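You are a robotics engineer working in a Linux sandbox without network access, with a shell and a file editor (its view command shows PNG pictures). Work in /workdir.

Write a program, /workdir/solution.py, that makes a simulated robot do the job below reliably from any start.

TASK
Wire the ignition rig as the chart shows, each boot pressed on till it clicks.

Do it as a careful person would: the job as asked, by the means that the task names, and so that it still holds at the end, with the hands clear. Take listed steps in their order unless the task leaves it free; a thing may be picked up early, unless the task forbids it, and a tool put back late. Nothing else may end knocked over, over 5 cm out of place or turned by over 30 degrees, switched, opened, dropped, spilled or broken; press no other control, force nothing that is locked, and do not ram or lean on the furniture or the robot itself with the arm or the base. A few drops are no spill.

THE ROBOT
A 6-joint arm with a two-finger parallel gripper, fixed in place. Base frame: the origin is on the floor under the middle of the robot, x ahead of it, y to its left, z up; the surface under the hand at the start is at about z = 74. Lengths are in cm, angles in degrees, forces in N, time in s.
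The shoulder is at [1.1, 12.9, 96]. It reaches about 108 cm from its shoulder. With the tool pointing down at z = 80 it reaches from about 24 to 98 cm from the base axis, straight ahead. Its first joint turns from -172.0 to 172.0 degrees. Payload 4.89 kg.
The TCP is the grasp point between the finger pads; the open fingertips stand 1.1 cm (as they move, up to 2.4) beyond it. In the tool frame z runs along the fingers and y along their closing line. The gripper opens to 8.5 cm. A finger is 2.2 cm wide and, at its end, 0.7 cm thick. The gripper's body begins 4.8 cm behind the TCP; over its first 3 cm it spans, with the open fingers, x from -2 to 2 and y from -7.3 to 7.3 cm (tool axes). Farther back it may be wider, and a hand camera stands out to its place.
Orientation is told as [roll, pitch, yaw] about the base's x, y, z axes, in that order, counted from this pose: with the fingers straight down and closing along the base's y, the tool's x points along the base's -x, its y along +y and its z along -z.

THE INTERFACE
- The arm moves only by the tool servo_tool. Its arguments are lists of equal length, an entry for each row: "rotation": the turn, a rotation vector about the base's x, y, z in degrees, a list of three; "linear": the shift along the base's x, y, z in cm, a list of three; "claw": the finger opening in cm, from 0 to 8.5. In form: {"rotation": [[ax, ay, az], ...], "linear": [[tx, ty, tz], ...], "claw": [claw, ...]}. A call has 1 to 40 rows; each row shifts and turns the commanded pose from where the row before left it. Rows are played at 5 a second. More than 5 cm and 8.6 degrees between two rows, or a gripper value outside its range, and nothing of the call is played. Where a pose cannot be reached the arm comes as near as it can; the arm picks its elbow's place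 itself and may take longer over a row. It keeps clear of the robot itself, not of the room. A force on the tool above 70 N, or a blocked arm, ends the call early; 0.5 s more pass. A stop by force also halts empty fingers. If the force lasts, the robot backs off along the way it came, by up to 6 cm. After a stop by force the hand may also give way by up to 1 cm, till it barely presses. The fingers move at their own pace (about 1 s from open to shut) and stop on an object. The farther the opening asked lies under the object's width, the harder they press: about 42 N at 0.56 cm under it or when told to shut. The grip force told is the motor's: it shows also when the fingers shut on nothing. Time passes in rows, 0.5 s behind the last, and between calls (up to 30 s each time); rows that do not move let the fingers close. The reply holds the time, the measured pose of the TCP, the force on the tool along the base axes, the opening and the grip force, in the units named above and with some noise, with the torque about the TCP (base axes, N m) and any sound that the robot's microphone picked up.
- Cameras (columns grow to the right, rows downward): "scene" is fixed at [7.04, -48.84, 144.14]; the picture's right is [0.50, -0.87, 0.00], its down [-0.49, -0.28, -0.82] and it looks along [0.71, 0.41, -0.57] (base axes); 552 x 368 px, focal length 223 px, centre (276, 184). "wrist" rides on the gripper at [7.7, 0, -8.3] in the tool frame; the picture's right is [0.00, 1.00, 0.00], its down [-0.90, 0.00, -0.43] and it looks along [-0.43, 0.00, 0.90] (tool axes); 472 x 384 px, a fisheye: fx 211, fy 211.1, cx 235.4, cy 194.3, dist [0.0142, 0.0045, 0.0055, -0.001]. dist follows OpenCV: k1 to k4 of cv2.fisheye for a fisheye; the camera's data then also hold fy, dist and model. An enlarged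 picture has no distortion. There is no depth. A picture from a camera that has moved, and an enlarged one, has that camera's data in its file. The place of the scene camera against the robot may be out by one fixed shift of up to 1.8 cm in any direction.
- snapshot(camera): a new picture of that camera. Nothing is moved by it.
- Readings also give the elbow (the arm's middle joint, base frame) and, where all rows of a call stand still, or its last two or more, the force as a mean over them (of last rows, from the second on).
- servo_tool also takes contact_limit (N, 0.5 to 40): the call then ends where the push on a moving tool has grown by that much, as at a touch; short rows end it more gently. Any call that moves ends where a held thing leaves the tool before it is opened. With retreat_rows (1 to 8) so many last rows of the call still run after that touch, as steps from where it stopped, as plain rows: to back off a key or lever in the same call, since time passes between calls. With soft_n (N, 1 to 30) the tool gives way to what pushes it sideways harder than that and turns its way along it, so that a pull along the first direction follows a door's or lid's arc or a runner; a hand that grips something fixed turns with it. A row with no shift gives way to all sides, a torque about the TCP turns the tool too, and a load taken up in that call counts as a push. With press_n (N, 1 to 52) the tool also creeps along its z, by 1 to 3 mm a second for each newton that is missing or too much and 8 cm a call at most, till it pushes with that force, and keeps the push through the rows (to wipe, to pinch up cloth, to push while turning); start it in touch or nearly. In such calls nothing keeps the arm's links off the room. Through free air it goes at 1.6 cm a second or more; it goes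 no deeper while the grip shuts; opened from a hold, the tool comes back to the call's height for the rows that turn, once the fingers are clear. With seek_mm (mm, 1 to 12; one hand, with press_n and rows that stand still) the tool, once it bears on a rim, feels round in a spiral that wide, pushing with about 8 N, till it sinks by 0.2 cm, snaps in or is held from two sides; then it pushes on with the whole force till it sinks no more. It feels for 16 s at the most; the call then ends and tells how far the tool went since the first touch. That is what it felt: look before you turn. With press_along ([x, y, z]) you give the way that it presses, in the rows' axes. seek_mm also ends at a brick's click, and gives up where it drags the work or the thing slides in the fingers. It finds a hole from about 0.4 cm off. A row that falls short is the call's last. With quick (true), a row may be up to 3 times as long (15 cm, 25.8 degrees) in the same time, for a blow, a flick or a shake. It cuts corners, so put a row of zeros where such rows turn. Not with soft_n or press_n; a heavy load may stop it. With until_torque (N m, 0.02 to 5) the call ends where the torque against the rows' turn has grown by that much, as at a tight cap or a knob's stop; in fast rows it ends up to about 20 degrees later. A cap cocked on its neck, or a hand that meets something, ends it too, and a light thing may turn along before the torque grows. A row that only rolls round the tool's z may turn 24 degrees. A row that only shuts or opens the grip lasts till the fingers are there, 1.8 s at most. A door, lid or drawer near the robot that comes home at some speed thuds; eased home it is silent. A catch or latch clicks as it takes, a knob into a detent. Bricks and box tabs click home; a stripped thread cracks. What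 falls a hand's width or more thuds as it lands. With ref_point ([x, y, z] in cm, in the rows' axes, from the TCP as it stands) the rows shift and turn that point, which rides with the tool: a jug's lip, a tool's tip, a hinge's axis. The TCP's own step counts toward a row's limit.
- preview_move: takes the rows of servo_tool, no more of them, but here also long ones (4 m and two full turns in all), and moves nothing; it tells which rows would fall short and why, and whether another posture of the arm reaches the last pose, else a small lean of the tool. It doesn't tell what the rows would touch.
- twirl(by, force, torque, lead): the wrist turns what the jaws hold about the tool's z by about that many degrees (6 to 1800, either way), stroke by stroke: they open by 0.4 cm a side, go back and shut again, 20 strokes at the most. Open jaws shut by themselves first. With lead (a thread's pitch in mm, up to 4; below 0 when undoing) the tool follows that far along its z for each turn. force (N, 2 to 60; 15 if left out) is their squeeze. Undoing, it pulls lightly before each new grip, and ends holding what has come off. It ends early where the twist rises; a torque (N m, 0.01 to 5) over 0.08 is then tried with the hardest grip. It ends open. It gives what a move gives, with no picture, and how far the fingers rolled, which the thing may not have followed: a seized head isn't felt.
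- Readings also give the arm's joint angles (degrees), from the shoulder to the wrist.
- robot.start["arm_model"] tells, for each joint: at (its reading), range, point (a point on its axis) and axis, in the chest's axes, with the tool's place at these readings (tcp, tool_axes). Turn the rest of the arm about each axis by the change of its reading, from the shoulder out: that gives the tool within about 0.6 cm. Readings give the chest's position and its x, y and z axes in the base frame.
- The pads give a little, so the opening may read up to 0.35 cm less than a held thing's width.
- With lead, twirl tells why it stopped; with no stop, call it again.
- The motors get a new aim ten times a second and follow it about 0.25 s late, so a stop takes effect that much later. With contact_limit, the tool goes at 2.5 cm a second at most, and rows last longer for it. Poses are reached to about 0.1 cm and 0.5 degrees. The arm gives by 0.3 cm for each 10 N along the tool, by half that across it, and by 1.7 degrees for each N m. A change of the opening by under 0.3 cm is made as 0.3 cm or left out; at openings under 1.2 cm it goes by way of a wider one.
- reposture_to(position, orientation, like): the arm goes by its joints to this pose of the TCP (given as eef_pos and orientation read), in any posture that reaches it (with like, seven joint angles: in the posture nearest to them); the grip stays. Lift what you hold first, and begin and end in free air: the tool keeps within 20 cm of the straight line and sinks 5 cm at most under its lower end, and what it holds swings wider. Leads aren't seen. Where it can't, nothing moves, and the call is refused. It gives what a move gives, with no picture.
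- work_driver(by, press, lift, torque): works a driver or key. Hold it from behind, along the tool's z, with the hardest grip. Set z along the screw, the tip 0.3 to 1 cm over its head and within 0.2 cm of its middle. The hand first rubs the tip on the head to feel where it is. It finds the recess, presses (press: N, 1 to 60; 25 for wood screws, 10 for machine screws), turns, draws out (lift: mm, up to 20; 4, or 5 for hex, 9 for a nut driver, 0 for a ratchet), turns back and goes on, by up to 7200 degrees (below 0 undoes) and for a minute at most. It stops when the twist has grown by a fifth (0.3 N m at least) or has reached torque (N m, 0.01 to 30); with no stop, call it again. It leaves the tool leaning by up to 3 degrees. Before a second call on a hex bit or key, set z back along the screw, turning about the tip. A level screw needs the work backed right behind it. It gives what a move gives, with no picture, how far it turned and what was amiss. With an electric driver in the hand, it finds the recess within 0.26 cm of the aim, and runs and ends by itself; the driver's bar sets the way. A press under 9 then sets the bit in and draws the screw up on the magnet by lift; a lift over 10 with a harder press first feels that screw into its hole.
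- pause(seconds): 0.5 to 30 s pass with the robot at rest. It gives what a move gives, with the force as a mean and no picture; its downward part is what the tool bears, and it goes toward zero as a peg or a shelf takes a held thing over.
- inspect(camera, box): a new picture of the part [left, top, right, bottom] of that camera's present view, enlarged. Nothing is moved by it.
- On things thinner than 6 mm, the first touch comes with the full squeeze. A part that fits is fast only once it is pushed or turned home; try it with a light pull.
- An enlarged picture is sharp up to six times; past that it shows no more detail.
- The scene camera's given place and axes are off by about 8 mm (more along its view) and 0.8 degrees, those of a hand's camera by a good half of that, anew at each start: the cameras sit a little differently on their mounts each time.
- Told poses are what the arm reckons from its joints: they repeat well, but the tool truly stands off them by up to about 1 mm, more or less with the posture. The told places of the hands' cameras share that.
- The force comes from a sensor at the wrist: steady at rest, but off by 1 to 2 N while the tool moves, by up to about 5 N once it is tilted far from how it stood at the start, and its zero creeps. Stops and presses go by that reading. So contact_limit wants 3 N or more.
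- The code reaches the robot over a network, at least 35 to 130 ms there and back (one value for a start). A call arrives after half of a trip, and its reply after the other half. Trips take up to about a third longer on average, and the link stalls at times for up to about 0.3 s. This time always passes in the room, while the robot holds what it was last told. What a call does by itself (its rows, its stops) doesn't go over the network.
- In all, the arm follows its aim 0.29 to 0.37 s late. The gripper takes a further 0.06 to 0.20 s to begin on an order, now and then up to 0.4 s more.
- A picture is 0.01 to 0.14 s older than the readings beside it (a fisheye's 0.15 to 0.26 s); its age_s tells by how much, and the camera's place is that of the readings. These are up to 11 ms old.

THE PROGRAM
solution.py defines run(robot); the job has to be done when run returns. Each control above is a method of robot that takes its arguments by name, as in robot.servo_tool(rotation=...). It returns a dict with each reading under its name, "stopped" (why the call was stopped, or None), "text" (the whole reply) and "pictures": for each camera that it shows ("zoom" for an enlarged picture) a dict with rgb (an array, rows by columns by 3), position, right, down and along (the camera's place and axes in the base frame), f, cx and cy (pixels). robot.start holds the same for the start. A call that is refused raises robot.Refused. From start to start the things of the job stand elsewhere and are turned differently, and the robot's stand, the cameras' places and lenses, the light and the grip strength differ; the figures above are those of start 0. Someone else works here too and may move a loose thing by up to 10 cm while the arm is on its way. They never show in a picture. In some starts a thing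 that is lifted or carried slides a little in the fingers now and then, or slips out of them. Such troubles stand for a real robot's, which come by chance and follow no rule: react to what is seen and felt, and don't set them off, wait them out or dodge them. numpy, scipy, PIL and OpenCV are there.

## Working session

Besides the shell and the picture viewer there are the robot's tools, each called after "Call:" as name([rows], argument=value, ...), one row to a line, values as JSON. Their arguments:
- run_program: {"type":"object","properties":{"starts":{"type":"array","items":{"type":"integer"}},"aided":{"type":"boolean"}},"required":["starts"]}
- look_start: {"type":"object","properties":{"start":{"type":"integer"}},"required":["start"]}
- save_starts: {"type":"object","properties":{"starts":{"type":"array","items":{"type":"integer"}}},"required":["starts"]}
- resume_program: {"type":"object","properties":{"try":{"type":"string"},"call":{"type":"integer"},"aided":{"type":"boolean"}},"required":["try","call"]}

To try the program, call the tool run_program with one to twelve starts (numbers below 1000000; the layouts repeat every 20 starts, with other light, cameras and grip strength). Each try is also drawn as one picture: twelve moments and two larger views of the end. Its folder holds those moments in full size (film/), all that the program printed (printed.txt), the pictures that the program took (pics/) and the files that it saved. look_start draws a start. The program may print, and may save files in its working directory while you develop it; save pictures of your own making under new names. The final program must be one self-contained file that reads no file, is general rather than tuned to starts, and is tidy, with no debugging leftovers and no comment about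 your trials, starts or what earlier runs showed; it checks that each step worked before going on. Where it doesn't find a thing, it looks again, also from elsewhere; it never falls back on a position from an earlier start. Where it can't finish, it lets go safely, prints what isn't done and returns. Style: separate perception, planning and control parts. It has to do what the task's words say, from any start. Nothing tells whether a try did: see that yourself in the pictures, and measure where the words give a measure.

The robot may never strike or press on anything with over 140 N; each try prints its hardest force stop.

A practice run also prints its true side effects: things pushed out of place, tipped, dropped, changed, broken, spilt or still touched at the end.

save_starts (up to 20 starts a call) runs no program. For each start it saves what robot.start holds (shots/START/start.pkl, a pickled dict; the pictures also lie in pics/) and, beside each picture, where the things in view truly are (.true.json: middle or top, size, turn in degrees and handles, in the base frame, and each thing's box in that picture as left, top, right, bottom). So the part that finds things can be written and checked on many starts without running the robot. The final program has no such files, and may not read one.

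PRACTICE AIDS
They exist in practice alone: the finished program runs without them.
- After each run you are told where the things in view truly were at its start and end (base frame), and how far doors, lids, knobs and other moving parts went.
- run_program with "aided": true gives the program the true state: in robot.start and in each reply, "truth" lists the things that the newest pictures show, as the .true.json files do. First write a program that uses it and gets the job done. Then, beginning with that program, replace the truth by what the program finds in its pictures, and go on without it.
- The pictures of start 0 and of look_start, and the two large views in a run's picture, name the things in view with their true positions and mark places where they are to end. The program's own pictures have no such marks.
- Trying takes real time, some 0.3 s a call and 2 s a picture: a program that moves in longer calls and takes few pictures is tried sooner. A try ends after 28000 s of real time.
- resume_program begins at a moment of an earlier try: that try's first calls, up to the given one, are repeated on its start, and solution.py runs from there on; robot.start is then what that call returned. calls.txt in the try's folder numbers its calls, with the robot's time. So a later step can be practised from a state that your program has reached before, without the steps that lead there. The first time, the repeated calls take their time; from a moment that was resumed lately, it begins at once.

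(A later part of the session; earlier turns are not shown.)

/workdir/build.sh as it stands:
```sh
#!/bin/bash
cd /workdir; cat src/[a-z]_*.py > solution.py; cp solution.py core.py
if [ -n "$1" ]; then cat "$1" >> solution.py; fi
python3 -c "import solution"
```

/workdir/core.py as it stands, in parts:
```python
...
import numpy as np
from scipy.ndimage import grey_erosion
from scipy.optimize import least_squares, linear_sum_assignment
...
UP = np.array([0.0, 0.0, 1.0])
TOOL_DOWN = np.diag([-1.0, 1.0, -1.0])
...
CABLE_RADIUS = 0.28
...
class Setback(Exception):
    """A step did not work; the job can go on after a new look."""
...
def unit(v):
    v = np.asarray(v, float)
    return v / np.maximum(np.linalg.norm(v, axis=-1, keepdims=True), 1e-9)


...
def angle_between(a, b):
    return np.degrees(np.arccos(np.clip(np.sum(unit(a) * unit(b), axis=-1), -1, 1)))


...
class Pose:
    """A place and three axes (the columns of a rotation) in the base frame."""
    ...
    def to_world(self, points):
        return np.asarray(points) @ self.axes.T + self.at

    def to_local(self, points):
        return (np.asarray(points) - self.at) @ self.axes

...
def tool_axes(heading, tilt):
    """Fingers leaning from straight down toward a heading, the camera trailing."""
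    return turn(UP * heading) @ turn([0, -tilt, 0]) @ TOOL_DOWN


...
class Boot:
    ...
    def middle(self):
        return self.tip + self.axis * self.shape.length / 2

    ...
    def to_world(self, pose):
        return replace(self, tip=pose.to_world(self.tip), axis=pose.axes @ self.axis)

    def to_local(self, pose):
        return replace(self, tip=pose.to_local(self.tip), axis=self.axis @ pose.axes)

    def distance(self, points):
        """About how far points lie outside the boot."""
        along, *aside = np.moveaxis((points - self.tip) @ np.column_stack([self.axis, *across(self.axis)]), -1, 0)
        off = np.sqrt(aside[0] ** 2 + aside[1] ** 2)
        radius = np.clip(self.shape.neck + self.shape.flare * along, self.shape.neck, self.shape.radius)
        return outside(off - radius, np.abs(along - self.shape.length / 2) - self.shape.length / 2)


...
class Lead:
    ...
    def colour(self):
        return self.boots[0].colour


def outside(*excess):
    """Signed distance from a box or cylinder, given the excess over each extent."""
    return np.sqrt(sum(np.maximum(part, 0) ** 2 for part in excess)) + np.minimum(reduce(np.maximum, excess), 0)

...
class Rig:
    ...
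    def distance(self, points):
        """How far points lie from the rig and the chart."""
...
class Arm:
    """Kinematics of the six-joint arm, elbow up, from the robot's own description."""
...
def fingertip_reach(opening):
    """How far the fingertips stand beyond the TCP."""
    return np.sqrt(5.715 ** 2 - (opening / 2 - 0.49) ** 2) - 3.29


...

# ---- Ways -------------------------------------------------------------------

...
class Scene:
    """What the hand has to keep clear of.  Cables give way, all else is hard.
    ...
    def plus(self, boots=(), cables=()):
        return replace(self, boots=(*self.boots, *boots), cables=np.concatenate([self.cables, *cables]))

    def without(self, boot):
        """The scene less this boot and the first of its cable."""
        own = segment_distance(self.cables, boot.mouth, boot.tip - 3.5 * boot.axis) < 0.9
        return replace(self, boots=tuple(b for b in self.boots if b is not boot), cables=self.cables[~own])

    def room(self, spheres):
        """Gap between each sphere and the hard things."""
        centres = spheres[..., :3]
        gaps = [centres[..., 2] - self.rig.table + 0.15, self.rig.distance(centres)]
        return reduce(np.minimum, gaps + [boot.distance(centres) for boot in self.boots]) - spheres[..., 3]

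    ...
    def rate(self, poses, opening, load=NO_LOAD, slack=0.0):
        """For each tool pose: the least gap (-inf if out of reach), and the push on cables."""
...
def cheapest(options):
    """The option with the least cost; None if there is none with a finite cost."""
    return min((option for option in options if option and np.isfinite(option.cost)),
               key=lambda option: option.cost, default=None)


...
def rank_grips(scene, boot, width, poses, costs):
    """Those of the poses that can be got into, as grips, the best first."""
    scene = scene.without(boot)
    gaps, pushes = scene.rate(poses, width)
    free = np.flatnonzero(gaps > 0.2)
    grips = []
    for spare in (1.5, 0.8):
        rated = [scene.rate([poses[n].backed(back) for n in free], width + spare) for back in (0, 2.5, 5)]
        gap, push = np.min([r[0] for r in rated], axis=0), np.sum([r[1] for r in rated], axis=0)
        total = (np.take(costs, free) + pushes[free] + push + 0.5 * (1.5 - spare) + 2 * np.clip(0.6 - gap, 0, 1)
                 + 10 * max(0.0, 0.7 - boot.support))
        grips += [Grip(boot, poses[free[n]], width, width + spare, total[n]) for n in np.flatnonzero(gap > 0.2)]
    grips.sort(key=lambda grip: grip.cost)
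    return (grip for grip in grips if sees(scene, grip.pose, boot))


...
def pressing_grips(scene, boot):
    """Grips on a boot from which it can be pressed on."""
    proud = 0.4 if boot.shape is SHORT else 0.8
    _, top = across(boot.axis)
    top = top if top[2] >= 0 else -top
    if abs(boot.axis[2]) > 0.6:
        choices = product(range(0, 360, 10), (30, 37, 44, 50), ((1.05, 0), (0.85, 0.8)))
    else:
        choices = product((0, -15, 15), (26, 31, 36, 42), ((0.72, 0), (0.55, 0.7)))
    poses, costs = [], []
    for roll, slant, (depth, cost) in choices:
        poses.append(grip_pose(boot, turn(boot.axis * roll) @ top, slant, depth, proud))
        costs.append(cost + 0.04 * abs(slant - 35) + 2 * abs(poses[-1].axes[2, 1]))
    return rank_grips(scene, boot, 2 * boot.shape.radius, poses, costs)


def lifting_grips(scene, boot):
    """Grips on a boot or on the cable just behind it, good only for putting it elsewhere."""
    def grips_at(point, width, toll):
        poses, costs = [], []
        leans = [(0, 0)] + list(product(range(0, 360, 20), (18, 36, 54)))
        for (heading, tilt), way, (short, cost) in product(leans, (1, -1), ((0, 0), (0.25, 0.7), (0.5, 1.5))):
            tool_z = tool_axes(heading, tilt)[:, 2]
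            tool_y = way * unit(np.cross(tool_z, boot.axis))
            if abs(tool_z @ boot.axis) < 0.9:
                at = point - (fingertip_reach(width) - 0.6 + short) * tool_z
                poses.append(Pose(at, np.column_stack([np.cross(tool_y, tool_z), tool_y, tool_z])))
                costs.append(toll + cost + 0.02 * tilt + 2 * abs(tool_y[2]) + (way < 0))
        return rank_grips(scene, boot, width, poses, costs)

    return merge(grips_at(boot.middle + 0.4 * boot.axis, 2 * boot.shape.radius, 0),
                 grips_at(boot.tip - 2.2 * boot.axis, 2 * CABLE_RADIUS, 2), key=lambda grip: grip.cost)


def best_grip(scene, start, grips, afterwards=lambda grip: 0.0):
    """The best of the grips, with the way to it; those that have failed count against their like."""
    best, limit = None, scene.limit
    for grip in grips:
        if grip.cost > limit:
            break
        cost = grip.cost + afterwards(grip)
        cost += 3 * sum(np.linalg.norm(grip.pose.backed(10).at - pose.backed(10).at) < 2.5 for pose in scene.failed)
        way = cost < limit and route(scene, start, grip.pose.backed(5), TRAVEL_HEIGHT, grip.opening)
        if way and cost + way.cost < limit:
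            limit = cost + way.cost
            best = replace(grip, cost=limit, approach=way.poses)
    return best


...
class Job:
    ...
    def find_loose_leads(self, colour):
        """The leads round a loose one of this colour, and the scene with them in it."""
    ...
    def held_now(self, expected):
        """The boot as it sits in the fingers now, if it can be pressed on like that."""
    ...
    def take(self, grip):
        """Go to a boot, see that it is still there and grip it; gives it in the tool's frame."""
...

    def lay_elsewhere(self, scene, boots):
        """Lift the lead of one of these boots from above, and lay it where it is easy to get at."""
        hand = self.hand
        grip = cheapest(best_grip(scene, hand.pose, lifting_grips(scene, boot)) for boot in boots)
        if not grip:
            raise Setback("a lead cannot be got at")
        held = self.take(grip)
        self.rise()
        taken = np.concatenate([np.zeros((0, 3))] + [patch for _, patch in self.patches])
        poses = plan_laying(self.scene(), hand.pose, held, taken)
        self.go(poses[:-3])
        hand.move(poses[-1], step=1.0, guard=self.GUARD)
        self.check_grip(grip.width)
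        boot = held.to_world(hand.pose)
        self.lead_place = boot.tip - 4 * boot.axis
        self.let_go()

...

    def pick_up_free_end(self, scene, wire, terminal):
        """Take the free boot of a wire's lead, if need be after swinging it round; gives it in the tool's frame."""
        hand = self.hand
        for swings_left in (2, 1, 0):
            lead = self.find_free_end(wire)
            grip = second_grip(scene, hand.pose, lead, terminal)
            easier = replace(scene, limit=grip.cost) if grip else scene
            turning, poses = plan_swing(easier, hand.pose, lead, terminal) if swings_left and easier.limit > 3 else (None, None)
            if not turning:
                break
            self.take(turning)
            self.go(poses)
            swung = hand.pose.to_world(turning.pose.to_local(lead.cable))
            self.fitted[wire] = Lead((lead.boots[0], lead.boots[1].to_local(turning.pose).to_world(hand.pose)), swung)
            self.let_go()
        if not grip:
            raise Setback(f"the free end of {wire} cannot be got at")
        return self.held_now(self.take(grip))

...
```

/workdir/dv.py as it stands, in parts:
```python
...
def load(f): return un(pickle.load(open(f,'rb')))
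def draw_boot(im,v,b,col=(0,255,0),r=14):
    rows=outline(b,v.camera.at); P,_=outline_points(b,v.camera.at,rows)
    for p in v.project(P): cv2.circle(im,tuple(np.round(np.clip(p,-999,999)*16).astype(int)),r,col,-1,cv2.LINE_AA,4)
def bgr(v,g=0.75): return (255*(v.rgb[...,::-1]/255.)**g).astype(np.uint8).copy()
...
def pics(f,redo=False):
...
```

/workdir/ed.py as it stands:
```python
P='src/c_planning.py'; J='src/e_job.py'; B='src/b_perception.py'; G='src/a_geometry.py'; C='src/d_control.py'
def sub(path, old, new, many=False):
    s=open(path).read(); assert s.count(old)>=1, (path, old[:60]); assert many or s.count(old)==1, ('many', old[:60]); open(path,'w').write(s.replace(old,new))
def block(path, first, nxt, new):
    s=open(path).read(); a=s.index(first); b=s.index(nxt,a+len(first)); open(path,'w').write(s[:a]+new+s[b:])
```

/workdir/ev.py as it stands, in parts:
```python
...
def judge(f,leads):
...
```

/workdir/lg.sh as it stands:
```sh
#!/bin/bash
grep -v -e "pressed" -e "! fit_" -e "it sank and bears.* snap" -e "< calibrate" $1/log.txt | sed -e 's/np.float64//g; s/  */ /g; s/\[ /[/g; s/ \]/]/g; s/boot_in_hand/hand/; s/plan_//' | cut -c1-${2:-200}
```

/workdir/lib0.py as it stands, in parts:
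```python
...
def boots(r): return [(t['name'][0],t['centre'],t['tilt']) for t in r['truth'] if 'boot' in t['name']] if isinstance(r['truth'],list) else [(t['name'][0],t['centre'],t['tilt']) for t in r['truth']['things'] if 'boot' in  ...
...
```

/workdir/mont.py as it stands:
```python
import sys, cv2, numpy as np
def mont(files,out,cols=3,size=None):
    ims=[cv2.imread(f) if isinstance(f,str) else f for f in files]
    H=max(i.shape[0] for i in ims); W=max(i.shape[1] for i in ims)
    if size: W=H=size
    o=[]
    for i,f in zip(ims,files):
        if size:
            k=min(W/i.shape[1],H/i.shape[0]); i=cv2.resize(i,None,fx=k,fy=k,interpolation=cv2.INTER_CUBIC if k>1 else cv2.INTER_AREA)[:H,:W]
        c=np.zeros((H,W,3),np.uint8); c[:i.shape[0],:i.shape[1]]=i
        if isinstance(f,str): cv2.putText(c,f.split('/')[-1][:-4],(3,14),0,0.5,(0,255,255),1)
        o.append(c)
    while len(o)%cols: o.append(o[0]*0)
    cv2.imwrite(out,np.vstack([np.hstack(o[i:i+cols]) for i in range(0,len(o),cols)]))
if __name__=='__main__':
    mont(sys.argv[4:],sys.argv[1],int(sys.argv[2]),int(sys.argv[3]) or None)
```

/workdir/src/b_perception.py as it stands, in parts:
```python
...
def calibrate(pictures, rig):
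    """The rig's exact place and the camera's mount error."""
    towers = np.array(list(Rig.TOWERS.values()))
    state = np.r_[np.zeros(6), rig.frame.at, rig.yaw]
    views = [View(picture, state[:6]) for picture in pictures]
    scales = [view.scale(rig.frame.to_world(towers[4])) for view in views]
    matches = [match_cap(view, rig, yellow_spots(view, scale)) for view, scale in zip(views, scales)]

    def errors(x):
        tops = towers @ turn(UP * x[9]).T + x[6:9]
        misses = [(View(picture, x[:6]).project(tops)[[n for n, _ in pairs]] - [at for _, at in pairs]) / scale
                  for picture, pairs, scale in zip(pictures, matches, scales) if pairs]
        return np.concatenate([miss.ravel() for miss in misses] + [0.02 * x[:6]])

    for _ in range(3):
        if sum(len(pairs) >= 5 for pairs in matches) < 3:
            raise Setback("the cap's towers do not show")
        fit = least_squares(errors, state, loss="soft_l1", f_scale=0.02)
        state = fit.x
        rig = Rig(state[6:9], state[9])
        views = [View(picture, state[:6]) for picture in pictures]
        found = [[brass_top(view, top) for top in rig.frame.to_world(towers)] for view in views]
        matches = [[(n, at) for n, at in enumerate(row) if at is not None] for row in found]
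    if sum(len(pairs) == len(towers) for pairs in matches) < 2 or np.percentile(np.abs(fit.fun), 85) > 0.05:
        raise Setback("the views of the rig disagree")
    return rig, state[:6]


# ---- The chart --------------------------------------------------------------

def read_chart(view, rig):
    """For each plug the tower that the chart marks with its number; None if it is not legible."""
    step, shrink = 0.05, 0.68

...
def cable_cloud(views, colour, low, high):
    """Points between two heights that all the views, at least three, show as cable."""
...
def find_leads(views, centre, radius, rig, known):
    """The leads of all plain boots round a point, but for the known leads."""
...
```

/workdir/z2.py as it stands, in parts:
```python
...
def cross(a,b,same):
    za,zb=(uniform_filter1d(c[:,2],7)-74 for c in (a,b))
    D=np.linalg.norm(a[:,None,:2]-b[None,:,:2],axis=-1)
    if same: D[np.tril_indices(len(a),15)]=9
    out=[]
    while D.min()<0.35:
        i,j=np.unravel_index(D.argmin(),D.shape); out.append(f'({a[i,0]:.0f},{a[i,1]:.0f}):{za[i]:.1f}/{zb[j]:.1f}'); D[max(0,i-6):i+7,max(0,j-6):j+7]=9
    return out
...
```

```bash
cd /workdir && cat z2.py sim1.py
```

```text
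from ev import *
from scipy.ndimage import uniform_filter1d
def cross(a,b,same):
    za,zb=(uniform_filter1d(c[:,2],7)-74 for c in (a,b))
    D=np.linalg.norm(a[:,None,:2]-b[None,:,:2],axis=-1)
    if same: D[np.tril_indices(len(a),15)]=9
    out=[]
    while D.min()<0.35:
        i,j=np.unravel_index(D.argmin(),D.shape); out.append(f'({a[i,0]:.0f},{a[i,1]:.0f}):{za[i]:.1f}/{zb[j]:.1f}'); D[max(0,i-6):i+7,max(0,j-6):j+7]=9
    return out
for f in sorted(glob.glob('runs/026_start1/find_leads_0[45]*')+glob.glob('runs/026_start14/find_leads_0[34]*')+glob.glob('runs/026_start3/find_leads_0[2-6]*')+glob.glob('runs/026_start8/find_leads_02*')):
    ls=[l for l in load(f)[-1] if len(l.boots)==2 and min(b.support for b in l.boots)>0.6 and 'MIS' not in judge(f,[l])[1]]
    ls.sort(key=lambda l:l.cable.mean(0)[0]); cs=[l.cable if l.boots[0].shape is LONG else l.cable[::-1] for l in ls]
    r=[(i,j,*sorted(cross(cs[i],cs[j],i==j))) for i in range(len(ls)) for j in range(i,len(ls)) if cross(cs[i],cs[j],i==j)]
    if r: print(f[9:16],f[-8:-4],str(r).replace("'",""))
import sys,time,pickle
from core import *
np.set_printoptions(precision=1,suppress=True,linewidth=200)
def setup(n,origin):
    st=pickle.load(open(f'shots/{n}/start.pkl','rb')); return Arm(st),Rig([*origin,74],0.)
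LEADS={'1':('red','plug 1','rear left tower'),'2':('red','plug 2','front left tower'),'3':('red','plug 3','rear right tower'),'4':('red','plug 4','front right tower'),'b':('blue','coil','centre tower')}
def held_for(shape,col,slant=36):
    b=Boot(shape,col,np.zeros(3),np.array([1.,0,0])); return centred(b.to_local(grip_pose(b,UP,slant,.72,.4 if shape is SHORT else .8)))
def scene_of(arm,rig,done):
    sc=Scene(arm,rig,(),np.zeros((0,3)))
    for k in done:
        c,a,b=LEADS[k]; A,B=(rig.terminals[t].seated_boot(c) for t in (a,b)); sc=sc.plus([A,B],[arch(A.tip,B.tip)])
    return sc
def one(arm,rig,done,k,side,slant=36,flip=False):
    sc=scene_of(arm,rig,done); c,a,b=LEADS[k]
    if flip: a,b=b,a
    A,B=rig.terminals[a],rig.terminals[b]
    held=held_for(A.shape,c,slant); start=Pose(rig.frame.to_world([-5,20,34]),seat_pose(held,A,0).axes)
    t=time.time()
    try:
        w=plan_first_end(sc,start,held,side,A,B); t1=time.time()-t
        seat=w.poses[-1].shifted(-UP*(A.depth+HOVER)); cable,partner=hanging_end(held,np.array([0,side,0.]))
        cable,partner=seat.to_world(cable),partner.to_world(seat); fit=A.seated_boot(c); sc=sc.plus([fit])
        g=second_grip(sc,start,Lead((fit,partner),cable),B)
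        if not g: print(done,k,side,'no grip'); return
        t=time.time(); w2=plan_second_end(sc,g.pose,g.held,fit.tip,B)
        p1=sc.rate(w2.poses,1.88,boot_spheres(g.held))[1].max()
        pg=sc.plus([partner],[cable]).without(partner).rate(g.approach+[g.pose],g.opening)[1].max()
        print(f'{done:5}{k} side{side:+d}: first h{heading_of(seat.axes):4.0f} cost {w.cost:4.1f} | grip h{heading_of(g.pose.axes):4.0f} sl{slant_of(g.held):.0f} op{g.opening:.1f} cost {g.cost:4.1f} push {pg:.1f} | carry cost {w2.cost:4.1f} push {p1:.1f} top {max(p.at[2] for p in w2.poses)-74:.0f} h{heading_of(w2.poses[-1].axes):4.0f}  t {t1:.0f} {time.time()-t:.0f}',flush=True)
        return w,g,w2
    except Setback as e: print(done,k,side,e)
if __name__=='__main__':
    arm,rig=setup(4,(71.7,-18.45))
    for spec in sys.argv[1:]:
        for side in (1,-1): one(arm,rig,spec[:-1],spec[-1],side)
```

```bash
cd /workdir && python3 - <<'E'
from ed import *
sub(G,'from scipy.ndimage import grey_erosion','from scipy.ndimage import grey_erosion, uniform_filter1d')
sub(G,'''        return self.boots[0].colour
''','''        return self.boots[0].colour

    def leg(self, boot):
        """The cable from one of the boots to near its middle."""
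        return (self.cable if boot is self.boots[0] else self.cable[::-1])[:int(0.42 * len(self.cable))]
''')
sub(P,'''# ---- Ways ----''','''def burden(lead, boot, leads):
    """A cost for lifting a lead at one end from under its own other leg, or from under other leads."""
    def covers(upper, lower):
        upper, lower = (uniform_filter1d(cable, 7, axis=0, mode="nearest") for cable in (upper, lower))
        offsets = upper[:, None] - lower
        return np.any((np.linalg.norm(offsets[..., :2], axis=-1) < 0.3) & (offsets[..., 2] > 0.15))

    return (sum(8 * covers(lead.leg(other), lead.leg(boot)) for other in lead.boots if other is not boot)
            + sum(3 * covers(other.cable, lead.cable) for other in leads if other is not lead))


# ---- Ways ----''')
sub(P,'''    def room(self, spheres):''','''    def without_cable(self, stretch):
        return replace(self, cables=self.cables[cKDTree(stretch).query(self.cables)[0] > 0.6])

    def room(self, spheres):''')
sub(P,'''    scene = scene.without(boot)
    gaps, pushes = scene.rate(poses, width)
''','''    gaps, pushes = scene.rate(poses, width)
''')
sub(P,'return rank_grips(scene, boot, 2 * boot.shape.radius, poses, costs)','return rank_grips(scene.without(boot), boot, 2 * boot.shape.radius, poses, costs)')
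block(P,'def lifting_grips(scene, boot):','def best_grip','''def lifting_grips(scene, boot, leg):
    """Grips on a boot or on its leg of the cable, good only for putting the lead elsewhere."""
    def grips_at(others, point, axis, width, toll, ways):
        poses, costs = [], []
        leans = [(0, 0)] + list(product(range(0, 360, 20), (18, 36, 54)))
        for (heading, tilt), way, (short, cost) in product(leans, ways, ((0, 0), (0.2, 0.6), (0.4, 1.2), (0.55, 1.8))):
            tool_z = tool_axes(heading, tilt)[:, 2]
            tool_y = way * unit(np.cross(tool_z, axis))
            if abs(tool_z @ axis) < 0.9:
                at = point - (fingertip_reach(width) - 0.6 + short) * tool_z
                poses.append(Pose(at, np.column_stack([np.cross(tool_y, tool_z), tool_y, tool_z])))
                costs.append(toll + cost + 0.02 * tilt + 2 * abs(tool_y[2]) + (way < 0))
        return rank_grips(others, boot, width, poses, costs)

    grips = [grips_at(scene.without(boot), boot.middle + 0.4 * boot.axis, boot.axis, 2 * boot.shape.radius, 0, (1, -1))]
    grips += [grips_at(scene.without_cable(leg[:n + 8]), leg[n - 2:n + 3].mean(axis=0), unit(leg[n - 4] - leg[n + 4]),
                       2 * CABLE_RADIUS, 1 + 0.04 * n, (1,)) for n in (6, 12, 18, 24)]
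    return merge(*grips, key=lambda grip: grip.cost)


''')
sub(J,'''    def lay_elsewhere(self, scene, boots):
        """Lift the lead of one of these boots from above, and lay it where it is easy to get at."""
        hand = self.hand
        grip = cheapest(best_grip(scene, hand.pose, lifting_grips(scene, boot)) for boot in boots)
        if not grip:
            raise Setback("a lead cannot be got at")
        held = self.take(grip)
''','''    def lay_elsewhere(self, grip):
        """Lift a lead and lay it where it is easy to get at."""
        hand = self.hand
        held = self.take(grip)
''')
block(J,'''        for _ in range(3):
            leads, scene = self.find_loose_leads''','''    def pick_up_free_end''','''        for _ in range(3):
            leads, scene = self.find_loose_leads(wire.colour)
            own = {boot: lead for lead in leads if lead.colour == wire.colour for boot in lead.boots}

            def lifting(grip):
                return burden(own[grip.boot], grip.boot, leads)

            grip = cheapest(best_grip(scene, hand.pose, pressing_grips(scene, boot), lifting)
                            for boot in own if boot.shape is wire.ends[0].shape)
            if grip:
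                return self.held_now(self.take(grip)), grip.pose.to_local(own[grip.boot].cable)[:, 1].mean()
            grip = cheapest(best_grip(scene, hand.pose, lifting_grips(scene, boot, lead.leg(boot)), lifting)
                            for boot, lead in own.items())
            if not grip:
                break
            self.lay_elsewhere(grip)
        raise Setback(f"a {wire.colour} lead cannot be got at")

''')
E
./build.sh && cat > sim5.py <<'E'
from ev import *
from dev_show import show
def go(f):
    d=load(f); views,middle,_,rig=d[:4]; n=int(f.split('start')[1].split('/')[0])%20
    arm=Arm(pickle.load(open(f'shots/{n}/start.pkl','rb')))
    known=[l for l in d[4] if isinstance(l,Lead)]
    leads=find_leads(*d[:4],known)
    scene=Scene(arm,rig,tuple(b for l in known for b in l.boots),np.concatenate([np.zeros((0,3))]+[l.cable for l in known]))
    top = rig.table + (15 if rig.distance(middle) < 4 else 7)
    cables=[cable_cloud(views,t,rig.table-0.3,top) for t in ('red','blue')]+[l.cable for l in leads if len(l.boots)==2]
    scene=scene.plus([b for l in leads for b in l.boots],cables)
    start=Pose(middle+UP*32,TOOL_DOWN); out=[f[9:]+' '+judge(f,leads)[1]]
    for l in leads:
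        for b in l.boots:
            t=time.time(); w=burden(l,b,leads)
            p=best_grip(scene,start,pressing_grips(scene,b),lambda g:w); g=best_grip(scene,start,lifting_grips(scene,b,l.leg(b)),lambda g:w)
            out.append(f'   {b.colour[0]}{b.shape.name[0]} burden {w} press {p and round(p.cost,1)} lift '+(f'{g.cost:.1f} w{g.width:.1f} op{g.opening:.1f} d{np.linalg.norm(g.pose.at-b.tip):.1f} z{g.pose.at[2]-74:.1f} tilt{angle_between(g.pose.axes[:,2],-UP):.0f}' if g else 'None')+f' {time.time()-t:.0f}s')
    return '\n'.join(out)
if __name__=='__main__':
    from multiprocessing import Pool
    for s in Pool(2).imap(go,sys.argv[1:]): print(s)
E
echo "show=None" > dev_show.py; OMP_NUM_THREADS=1 python3 sim5.py runs/026_start3/find_leads_0{315,344,375}.pkl runs/026_start1/find_leads_0462.pkl runs/026_start8/find_leads_0216.pkl $(ls runs/026_start14/find_leads_03* | head -1)
```

```text
start3/find_leads_0315.pkl {rl87 rs86 L30}
   rl burden 8 press None lift None 0s
   rs burden 0 press None lift 2.3 w0.6 op2.1 d9.6 z3.0 tilt0 1s
start3/find_leads_0344.pkl {rl85 rs76 L30}
   rl burden 8 press None lift None 0s
   rs burden 0 press None lift 2.4 w0.6 op2.1 d9.6 z2.8 tilt0 0s
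start3/find_leads_0375.pkl {rl92 rs79 L30}
   rl burden 8 press None lift None 0s
   rs burden 0 press None lift 2.7 w0.6 op2.1 d9.6 z2.7 tilt0 0s
start1/find_leads_0462.pkl {rs94 rl90 L30} {rl89 rs79 L30}
   rs burden 3 press None lift 7.2 w0.6 op2.1 d9.5 z2.5 tilt0 0s
   rl burden 3 press None lift 5.3 w0.6 op2.1 d2.9 z2.5 tilt0 0s
   rl burden 0 press None lift 6.3 w0.6 op1.4 d9.7 z2.6 tilt0 0s
   rs burden 0 press None lift 4.7 w1.9 op3.4 d3.0 z3.7 tilt18 0s
start8/find_leads_0216.pkl {rl92 rs78 L30} {bs90 bs81 L30}
   rl burden 3 press 3.9 lift 3.6 w1.7 op3.2 d3.0 z2.6 tilt0 1s
   rs burden 3 press 4.0 lift 3.5 w1.9 op3.4 d2.7 z2.7 tilt0 1s
   bs burden 3 press 3.6 lift 3.3 w1.9 op3.4 d2.6 z2.7 tilt0 1s
   bs burden 3 press 3.7 lift 3.4 w1.9 op3.4 d2.6 z2.7 tilt0 1s
start14/find_leads_0312.pkl {rl95 rs94 L30} {rs91 rl85 L30}
   rl burden 3 press 4.5 lift 3.7 w1.7 op3.2 d3.1 z2.6 tilt0 0s
   rs burden 3 press 3.9 lift 3.5 w1.9 op3.4 d2.6 z2.6 tilt0 1s
   rs burden 3 press 3.9 lift 4.0 w1.9 op2.7 d2.5 z2.7 tilt0 1s
   rl burden 3 press 4.6 lift 4.3 w1.7 op2.5 d3.0 z2.5 tilt0 1s
```

```bash
cd /workdir && cat > devbuild.sh <<'E'
#!/bin/bash
cd /workdir; ./build.sh dev_log.py; sed -i 's/TRIES_PER_WIRE = 7/TRIES_PER_WIRE = 4/' solution.py
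E
chmod +x devbuild.sh; ./devbuild.sh
```

```text
(no output)
```

Call:
run_program(starts=[1,3,14,2], aided=true)

```text
start 1: the program ran to its end; ended at 1348 s after 545 calls; force stops 0; side effects: none; picture: runs/027_start1/film.png
truly, at the start (base frame, cm): blue coil lead middle [64.7, 23.9, 74.4]; short tower boot middle [58.7, 16.9, 74.9], turned -69.0 degrees; short tower boot middle [62.5, 15.1, 74.9], turned -122.0 degrees; red plug lead middle [76.9, 23.3, 74.8]; short tower boot middle [76.0, 14.2, 75.5], turned -87.0 degrees; long plug boot middle [73.7, 15.3, 74.9], turned -50.0 degrees; red plug lead middle [82.7, 26.5, 74.4]; short tower boot middle [76.1, 20.1, 74.9], turned 52.0 degrees; long plug boot middle [80.0, 18.1, 74.8], turned -116.0 degrees; red plug lead middle [63.1, -41.2, 74.4]; short tower boot middle [64.2, -32.0, 74.9], turned -106.0 degrees; long plug boot middle [68.2, -34.0, 74.8], turned -60.0 degrees; red plug lead middle [77.9, -37.1, 74.4]; short tower boot middle [73.9, -28.7, 74.9], turned -73.0 degrees; long plug boot middle [78.4, -28.2, 74.8], turned -27.0 degrees
truly, at the end (base frame, cm): blue coil lead middle [66.9, -1.9, 92.6]; short tower boot middle [66.7, -8.5, 83.8], turned -11.0 degrees; short tower boot middle [66.0, 5.5, 85.2], turned -120.0 degrees; red plug lead middle [73.5, -9.8, 91.6]; short tower boot middle [69.1, -10.8, 82.6], turned -47.0 degrees; long plug boot middle [78.7, -8.9, 83.3], turned -74.0 degrees; red plug lead middle [71.6, -13.0, 91.1]; short tower boot middle [64.4, -10.8, 82.6], turned -122.0 degrees; long plug boot middle [78.7, -16.4, 83.3], turned -90.0 degrees; red plug lead middle [74.0, 0.0, 91.0]; short tower boot middle [69.1, -6.1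, 82.6], turned 8.0 degrees; long plug boot middle [78.7, 6.4, 83.3], turned -105.0 degrees; red plug lead middle [71.5, -4.1, 90.8]; short tower boot middle [64.4, -6.1, 82.6], turned -26.0 degrees; long plug boot middle [78.7, -1.3, 83.3], turned 89.0 degrees
calls 545 cpu 350

start 3: the program ran to its end; ended at 1637 s after 639 calls; force stops 0; side effects: none; picture: runs/027_start3/film.png
truly, at the start (base frame, cm): blue coil lead middle [44.1, 1.5, 74.4]; short tower boot middle [40.0, -6.6, 74.9], turned 172.0 degrees; short tower boot middle [44.3, -7.6, 74.9], turned -105.0 degrees; red plug lead middle [46.9, 8.3, 75.0]; short tower boot middle [52.8, 1.6, 75.0], turned 59.0 degrees; long plug boot middle [53.6, 3.4, 74.9], turned -24.0 degrees; red plug lead middle [72.1, 10.5, 74.4]; short tower boot middle [68.3, 2.0, 74.9], turned -95.0 degrees; long plug boot middle [72.7, 1.7, 74.8], turned -101.0 degrees; red plug lead middle [50.8, -49.5, 74.4]; short tower boot middle [43.7, -43.5, 74.9], turned -49.0 degrees; long plug boot middle [47.6, -41.2, 74.8], turned -3.0 degrees; red plug lead middle [70.4, -52.6, 74.4]; short tower boot middle [64.1, -45.9, 74.9], turned -55.0 degrees; long plug boot middle [68.1, -44.0, 74.8], turned -9.0 degrees
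truly, at the end (base frame, cm): blue coil lead middle [57.3, -17.0, 92.8]; short tower boot middle [56.0, -9.5, 85.2], turned 121.0 degrees; short tower boot middle [56.7, -23.5, 83.8], turned -168.0 degrees; red plug lead middle [64.0, -26.9, 90.0]; short tower boot middle [59.1, -25.9, 82.6], turned -75.0 degrees; long plug boot middle [68.7, -23.8, 83.3], turned 60.0 degrees; red plug lead middle [61.6, -28.0, 91.1]; short tower boot middle [54.4, -25.8, 82.6], turned -121.0 degrees; long plug boot middle [68.7, -31.4, 83.3], turned -89.0 degrees; red plug lead middle [64.0, -15.1, 91.0]; short tower boot middle [59.1, -21.1, 82.6], turned 8.0 degrees; long plug boot middle [68.7, -8.6, 83.3], turned -105.0 degrees; red plug lead middle [61.5, -19.1, 90.8]; short tower boot middle [54.4, -21.1, 82.6], turned -37.0 degrees; long plug boot middle [68.7, -16.3, 83.3], turned 90.0 degrees
Trying again: the hand met something.
Trying again: there is no room to lay a lead down.
calls 639 cpu 339

start 14: the program ran to its end; ended at 1207 s after 477 calls; force stops 0; side effects: none; picture: runs/027_start14/film.png
truly, at the start (base frame, cm): blue coil lead middle [51.2, 14.1, 74.4]; short tower boot middle [49.7, 5.1, 74.9], turned -76.0 degrees; short tower boot middle [54.0, 5.4, 74.9], turned -105.0 degrees; red plug lead middle [72.9, 17.2, 74.8]; short tower boot middle [65.3, 11.9, 74.9], turned -57.0 degrees; long plug boot middle [68.9, 9.3, 74.8], turned -36.0 degrees; red plug lead middle [76.4, 19.9, 74.6]; short tower boot middle [76.7, 10.5, 75.0], turned -76.0 degrees; long plug boot middle [80.1, 12.0, 74.8], turned -3.0 degrees; red plug lead middle [53.1, -49.3, 74.4]; short tower boot middle [50.7, -40.3, 74.9], turned -84.0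 degrees; long plug boot middle [55.2, -40.7, 74.8], turned -38.0 degrees; red plug lead middle [84.4, -47.9, 74.4]; short tower boot middle [78.4, -40.8, 74.9], turned -58.0 degrees; long plug boot middle [82.6, -39.2, 74.8], turned -12.0 degrees
truly, at the end (base frame, cm): blue coil lead middle [61.9, -11.9, 92.6]; short tower boot middle [61.7, -18.5, 83.8], turned -8.0 degrees; short tower boot middle [61.0, -4.5, 85.2], turned -118.0 degrees; red plug lead middle [66.6, -22.9, 91.1]; short tower boot middle [59.4, -20.8, 82.6], turned -131.0 degrees; long plug boot middle [73.7, -26.4, 83.3], turned -89.0 degrees; red plug lead middle [68.6, -19.6, 91.6]; short tower boot middle [64.1, -20.8, 82.6], turned -68.0 degrees; long plug boot middle [73.7, -18.8, 83.3], turned -73.0 degrees; red plug lead middle [69.0, -10.1, 91.0]; short tower boot middle [64.1, -16.1, 82.6], turned 8.0 degrees; long plug boot middle [73.7, -3.6, 83.3], turned -106.0 degrees; red plug lead middle [66.5, -14.1, 90.8]; short tower boot middle [59.4, -16.1, 82.6], turned -25.0 degrees; long plug boot middle [73.7, -11.3, 83.3], turned 90.0 degrees
calls 477 cpu 416

start 2: the program ran to its end; ended at 1284 s after 537 calls; force stops 0; side effects: none; picture: runs/027_start2/film.png
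truly, at the start (base frame, cm): blue coil lead middle [56.3, 23.2, 74.4]; short tower boot middle [50.5, 16.2, 74.9], turned -105.0 degrees; short tower boot middle [54.5, 14.3, 74.9], turned -135.0 degrees; red plug lead middle [72.8, 37.1, 74.8]; short tower boot middle [68.5, 29.4, 75.1], turned 175.0 degrees; long plug boot middle [72.4, 28.8, 74.8], turned -177.0 degrees; red plug lead middle [79.9, 30.8, 74.4]; short tower boot middle [80.0, 21.6, 74.9], turned -84.0 degrees; long plug boot middle [83.7, 22.7, 74.8], turned -81.0 degrees; red plug lead middle [54.1, -23.3, 74.4]; short tower boot middle [53.2, -14.1, 74.9], turned -93.0 degrees; long plug boot middle [57.5, -15.1, 74.8], turned -47.0 degrees; red plug lead middle [78.7, -29.8, 74.4]; short tower boot middle [73.1, -22.4, 74.9], turned -62.0 degrees; long plug boot middle [77.3, -21.0, 74.8], turned -15.0 degrees
truly, at the end (base frame, cm): blue coil lead middle [67.0, 3.0, 92.6]; short tower boot middle [66.7, -3.5, 83.8], turned -3.0 degrees; short tower boot middle [66.0, 10.5, 85.2], turned -121.0 degrees; red plug lead middle [71.2, 0.9, 90.8]; short tower boot middle [64.4, -1.2, 82.6], turned -15.0 degrees; long plug boot middle [78.7, 3.8, 83.3], turned 101.0 degrees; red plug lead middle [73.6, -4.6, 91.6]; short tower boot middle [69.1, -5.8, 82.6], turned -60.0 degrees; long plug boot middle [78.7, -3.8, 83.3], turned -75.0 degrees; red plug lead middle [73.7, 5.1, 91.0]; short tower boot middle [69.1, -1.1, 82.6], turned 11.0 degrees; long plug boot middle [78.7, 11.4, 83.3], turned -104.0 degrees; red plug lead middle [71.3, -8.4, 90.8]; short tower boot middle [64.4, -5.8, 82.6], turned -62.0 degrees; long plug boot middle [78.6, -11.4, 83.3], turned 14.0 degrees
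Trying again: the boot sits badly in the fingers.
calls 537 cpu 251
```

```bash
cd /workdir; ./lg.sh runs/027_start3 140 | grep -v "hand <" | sed -n '/fit_first_end plug 3/,$p' | head -60; echo; ./lg.sh runs/027_start2 140 | grep -B8 -A8 "badly" | head -50
```

```text
[303] > fit_first_end plug 3
[318] < find_leads [{<rs [52.71 1.52 74.99] [0.51 -0.86 -0.05] s0.87> <rl [53.66 3.31 74.98] [0.86 -0.49 0.14] s0.86> L30}]
[318] > lay_elsewhere grip 2.2 op2.1 sl87 P([47.1 11. 77.1] h135) <rs [10.72 0. 2.12] [1. 0. 0.06] s0.87>
[318] > take grip 2.2 op2.1 sl87 P([47.1 11. 77.1] h135) <rs [10.72 0. 2.12] [1. 0. 0.06] s0.87>
[345] < find_leads [{<rl [40.32 -7.78 74.83] [-0.23 0.97 0.05] s0.87> <rs [38.27 -6.99 74.98] [-0.01 1. 0.08] s0.86> L30}]
[345] > lay_elsewhere grip 2.6 op2.1 sl95 P([38.3 -13.3 76.5] h-92) <rs [6.28 -0. 1.56] [1. -0. -0.08] s0.86>
[345] > take grip 2.6 op2.1 sl95 P([38.3 -13.3 76.5] h-92) <rs [6.28 -0. 1.56] [1. -0. -0.08] s0.86>
[376] < find_leads [{<rs [39.39 -6.68 76.55] [0.14 0.98 -0.16] s0.86> L30}]
[376] > lay_elsewhere grip 0.4 op3.4 sl81 P([39.4 -6.3 78.3] h-98) <rs [-0.39 0. 1.74] [0.99 -0. 0.16] s0.86>
[376] > take grip 0.4 op3.4 sl81 P([39.4 -6.3 78.3] h-98) <rs [-0.39 0. 1.74] [0.99 -0. 0.16] s0.86>
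[391] reply servo_tool stopped in row 6: the force on the tool changed by as much as was asked; the commanded pose now lies on the ro None [
[391] ! lay_elsewhere the hand met something
[391] > recover
[408] inspect seated 6 ['2:29/22', '2:29/22', '2:31/25']
[408] > fit_first_end plug 3
[417] < find_leads [{<rl [39.74 -7.81 74.81] [-0. 1. -0.03] s0.92> <rs [42.42 -6.85 74.97] [-0.14 0.99 -0.04] s0.83> L30}]
[417] > lay_elsewhere grip 2.7 op2.1 sl88 P([43. -10.7 76.7] h-80) <rs [3.92 0. 1.73] [1. 0. 0.04] s0.83>
[417] > take grip 2.7 op2.1 sl88 P([43. -10.7 76.7] h-80) <rs [3.92 0. 1.73] [1. 0. 0.04] s0.83>
[446] < find_leads [{<rs [37.45 -6.52 75.12] [-0.06 0.99 -0.12] s0.91> <rl [39.07 -7.75 75.34] [0.43 0.87 -0.24] s0.79> L30}]
[446] > lay_elsewhere grip 2.1 op2.1 sl75 P([38.2 -16.5 77.6] h-96) <rl [8.93 0. 2.25] [0.97 0. 0.26] s0.79>
[446] > take grip 2.1 op2.1 sl75 P([38.2 -16.5 77.6] h-96) <rl [8.93 0. 2.25] [0.97 0. 0.26] s0.79>
[459] ! lay_elsewhere there is no room to lay a lead down
[459] > recover
[479] inspect seated 6 ['2:29/22', '2:29/22', '2:31/25']
[479] > fit_first_end plug 3
[488] < find_leads [{<rl [42.96 -8.17 74.76] [0.02 1. -0.02] s0.97> <rs [39.16 -6.57 74.92] [0.14 0.99 0.01] s0.78> L30}]
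[488] > take grip 1.7 op3.2 sl36 P([42.9 -9.4 76.5] h-91) <rl [-0.66 0. 2.09] [0.59 0. 0.81] s0.97>
[502] < first_end way 4.5 top 33 to P([68. -25.2 88.5] h60)
[510] < press True
[512] > fit_second_end plug 3
[523] < find_free_end {<rl [68.8 -23.82 83.26] [-0. -0. -1.] s1.00> <rs [72.42 -25.91 80.04] [-0.16 0.1 -0.98] s0.95> L30}
[523] > take grip 1.5 op3.4 sl37 P([73.3 -24.9 81.4] h-120) <rs [-0.18 0. 1.88] [0.6 0. 0.8] s0.95>
[532] < second_end way 2.4 top 23 to P([59.5 -27.1 87.4] h105)
[539] < press True
[555] inspect seated 8 ['2:29/22', '2:29/22', '2:31/25', '2:30/20']
[555] > fit_first_end plug 4
[570] < find_leads [{<rs [68.37 1.96 74.89] [-0.18 -0.98 -0.04] s0.88> <rl [72.81 1.65 74.79] [-0.18 -0.98 -0.02] s0.79> L30}]
[570] > take grip 1.5 op3.2 sl36 P([73. 2.9 76.6] h79) <rl [-0.66 -0. 2.09] [0.59 -0. 0.81] s0.79>
[584] < first_end way 1.7 top 33 to P([68.8 -33.2 88.5] h90)
[593] < press True
[595] > fit_second_end plug 4
[606] < find_free_end {<rl [68.81 -31.42 83.26] [-0. -0. -1.] s1.00> <rs [65.1 -31.85 80.15] [0.19 0.07 -0.98] s0.81> L30}
[606] > take grip 0.7 op3.4 sl37 P([64. -32.9 81.3] h49) <rs [-0.18 0. 1.88] [0.6 -0. 0.8] s0.81>
[617] < second_end way 0.6 top 13 to P([53.5 -26.2 87.4] h15)
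[623] < press True
[639] inspect seated 10 ['2:29/22', '2:29/22', '2:31/25', '2:30/20', '2:30/22']
```

View /workdir/runs/027_start3/film.png

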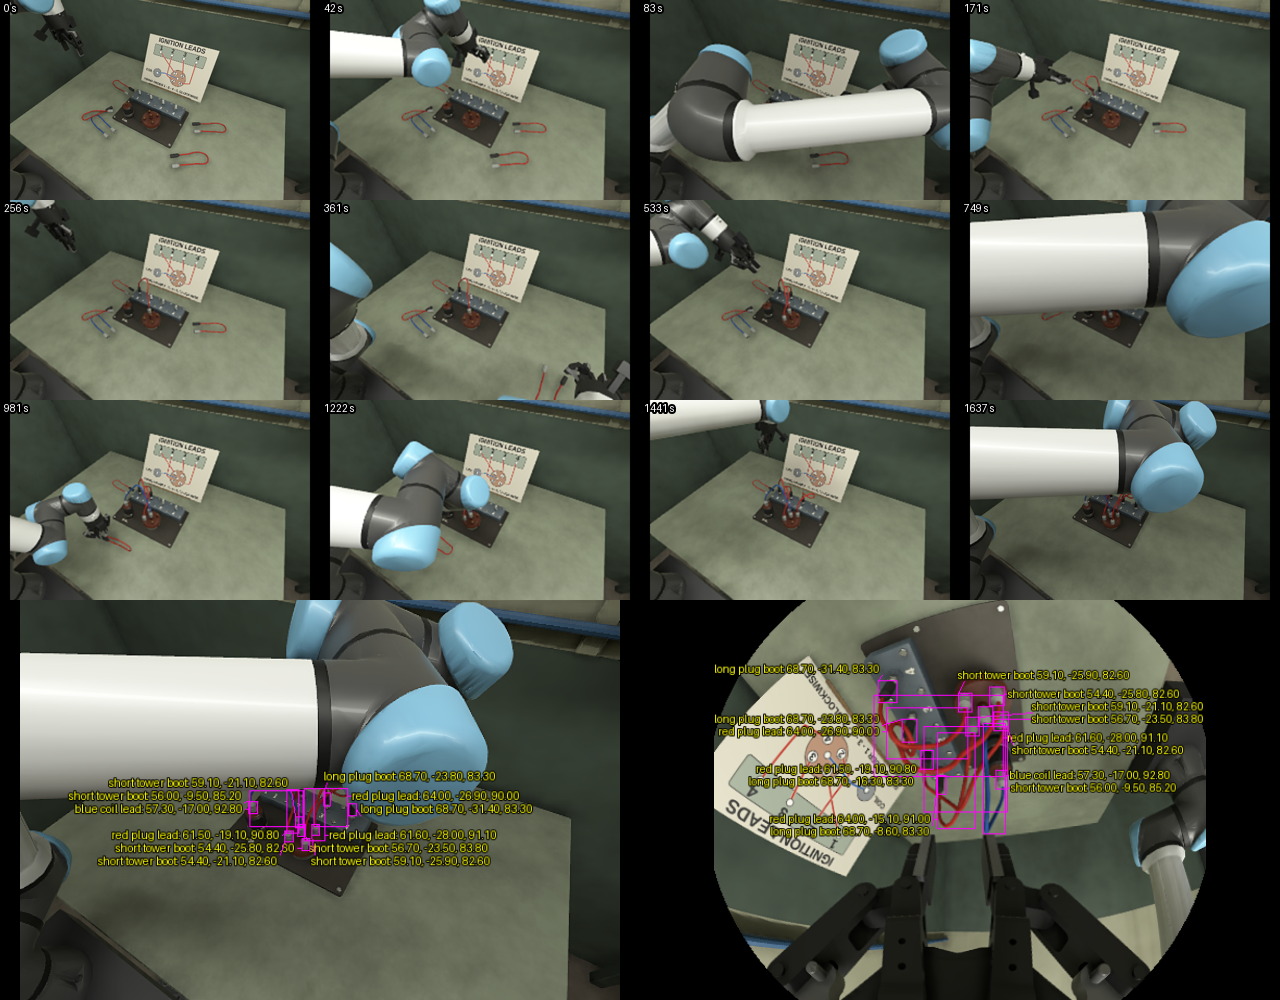

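```bash
cd /workdir && python3 - <<'E'
from dv import *
ims=[pics(f'runs/027_start3/find_leads_0{n}.pkl')[0] for n in (128,153,318,345,376,417,446,488) if glob.glob(f'runs/027_start3/find_leads_0{n}.pkl')]
mont(ims,'v/a.png',4,320)
E
ls runs/027_start3/find_leads*; grep -n -B6 -A3 "badly" runs/027_start2/log.txt | cut -c1-170; for s in 1 14 2; do ./lg.sh runs/027_start$s 150 | grep -E "lay_else|swing|! |take grip [4-9]" ; echo; done
```

```text
runs/027_start3/find_leads_0044.pkl
runs/027_start3/find_leads_0128.pkl
runs/027_start3/find_leads_0153.pkl
runs/027_start3/find_leads_0238.pkl
runs/027_start3/find_leads_0318.pkl
runs/027_start3/find_leads_0345.pkl
runs/027_start3/find_leads_0376.pkl
runs/027_start3/find_leads_0417.pkl
runs/027_start3/find_leads_0446.pkl
runs/027_start3/find_leads_0488.pkl
runs/027_start3/find_leads_0570.pkl
63-[293] < press True
64-[309] inspect seated 6 ['2:29/22', '2:29/22', '2:31/24']
65-[309] > fit_first_end plug 3
66-[324] < find_leads [{<rs [79.93 21.59 74.8 ] [ 0.26 -0.97 -0.01] s0.87> <rl [83.61 22.74 74.67] [ 0.2  -0.98 -0.01] s0.87> L30}]
67-[324] > take grip 1.5 op3.2 sl36 P([83.4 24.  76.4] h101) <rl [-0.66  0.    2.09] [0.59 0.   0.81] s0.87>
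68-[335] < boot_in_hand <rl [-2.04  0.    1.64] [0.59 0.   0.81] s0.23>
69:[335] ! fit_first_end the boot sits badly in the fingers
70-[335] > recover
71-[352] inspect seated 6 ['2:29/22', '2:29/22', '2:31/24']
72-[352] > fit_first_end plug 3
[127] > lay_elsewhere grip 0.5 op3.4 sl89 P([73.9 -28.4 76.7] h-78) <rs [-0.4 0. 1.8] [1. 0. 0.01] s0.93>
[237] > lay_elsewhere grip 0.6 op3.4 sl87 P([58.6 16.5 76.6] h62) <bs [-0.4 0. 1.79] [1. -0. 0.05] s0.86>
[347] > lay_elsewhere grip 2.8 op2.1 sl94 P([75.1 24.3 76.5] h81) <rl [9.22 -0. 1.62] [1. -0. -0.06] s0.89>
[457] > lay_elsewhere grip 0.6 op3.4 sl88 P([75.1 20.5 76.6] h52) <rs [-0.4 0. 1.79] [1. 0. 0.04] s0.81>

[129] > lay_elsewhere grip 0.5 op3.4 sl88 P([78.3 -40.6 76.7] h-63) <rs [-0.4 -0. 1.79] [1. -0. 0.03] s0.97>
[323] > take grip 4.2 op3.2 sl36 P([80. 13.2 76.4] h100) <rl [-0.52 -0. 1.99] [0.59 -0. 0.81] s0.89>

[216] > lay_elsewhere grip 0.4 op3.4 sl87 P([54.2 14. 76.6] h64) <bs [-0.4 0. 1.79] [1. 0. 0.05] s0.81>
[361] > take grip 4.6 op3.2 sl36 P([83.4 24. 76.4] h101) <rl [-0.66 0. 2.09] [0.59 0. 0.81] s0.88>
[445] > lay_elsewhere grip 0.5 op3.4 sl89 P([72.9 -22. 76.6] h-66) <rs [-0.4 0. 1.8] [1. 0. 0.02] s0.86>
```

View /workdir/v/a.png

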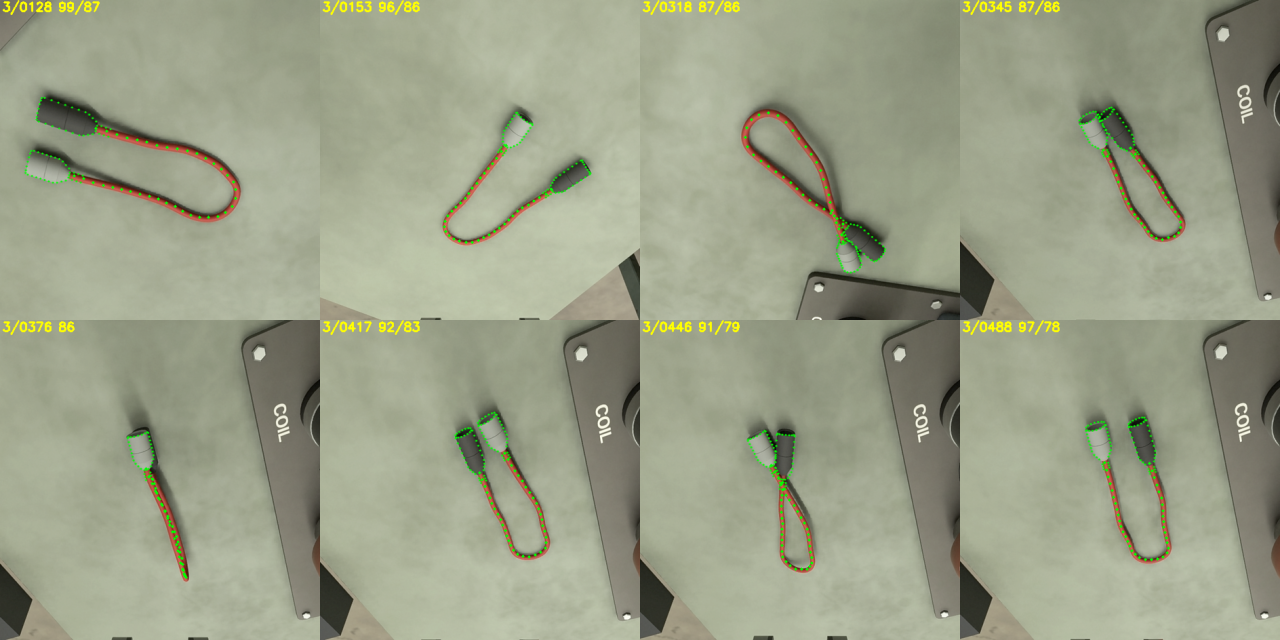

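```bash
cd /workdir && python3 - <<'E'
from dv import *
ims=[]
for f in sorted(glob.glob('runs/027_start2/boot_in_hand_03[3-7]*'))[:3]:
    v,tool,e,r=load(f); print(f[-8:],e.tip,r.tip,r.support)
    im=bgr(v,0.6); draw_boot(im,v,r.to_world(tool),r=22); draw_boot(im,v,e.to_world(tool),(0,255,255),r=22); ims.append(im)
    T=pickle.load(open(f.replace('boot_in_hand','truth'),'rb'))
    print([(t['name'][:5],tool.to_local(t['centre'])) for t in T if 'boot' in t['name'] and np.linalg.norm(tool.at-t['centre'])<4], e.middle, r.middle)
mont(ims,'v/a.png',3,440)
E
```

```text
0335.pkl [-1.91 -0.    0.4 ] [-3.27 -0.   -0.05] 0.22781898
[('long ', array([-0.56,  0.02,  2.05]))] [-0.69  0.    2.09] [-2.04  0.    1.64]
0371.pkl [-1.9  0.   0.4] [-1.78  0.    0.29] 0.40611765
[('long ', array([-0.49, -0.04,  2.08]))] [-0.67  0.    2.1 ] [-0.53  0.    1.97]
0378.pkl [-1.78  0.    0.29] [-1.76  0.    0.34] 0.61327106
[('long ', array([-0.47,  0.  ,  1.91]))] [-0.53  0.    1.97] [-0.49  0.    2.  ]
```

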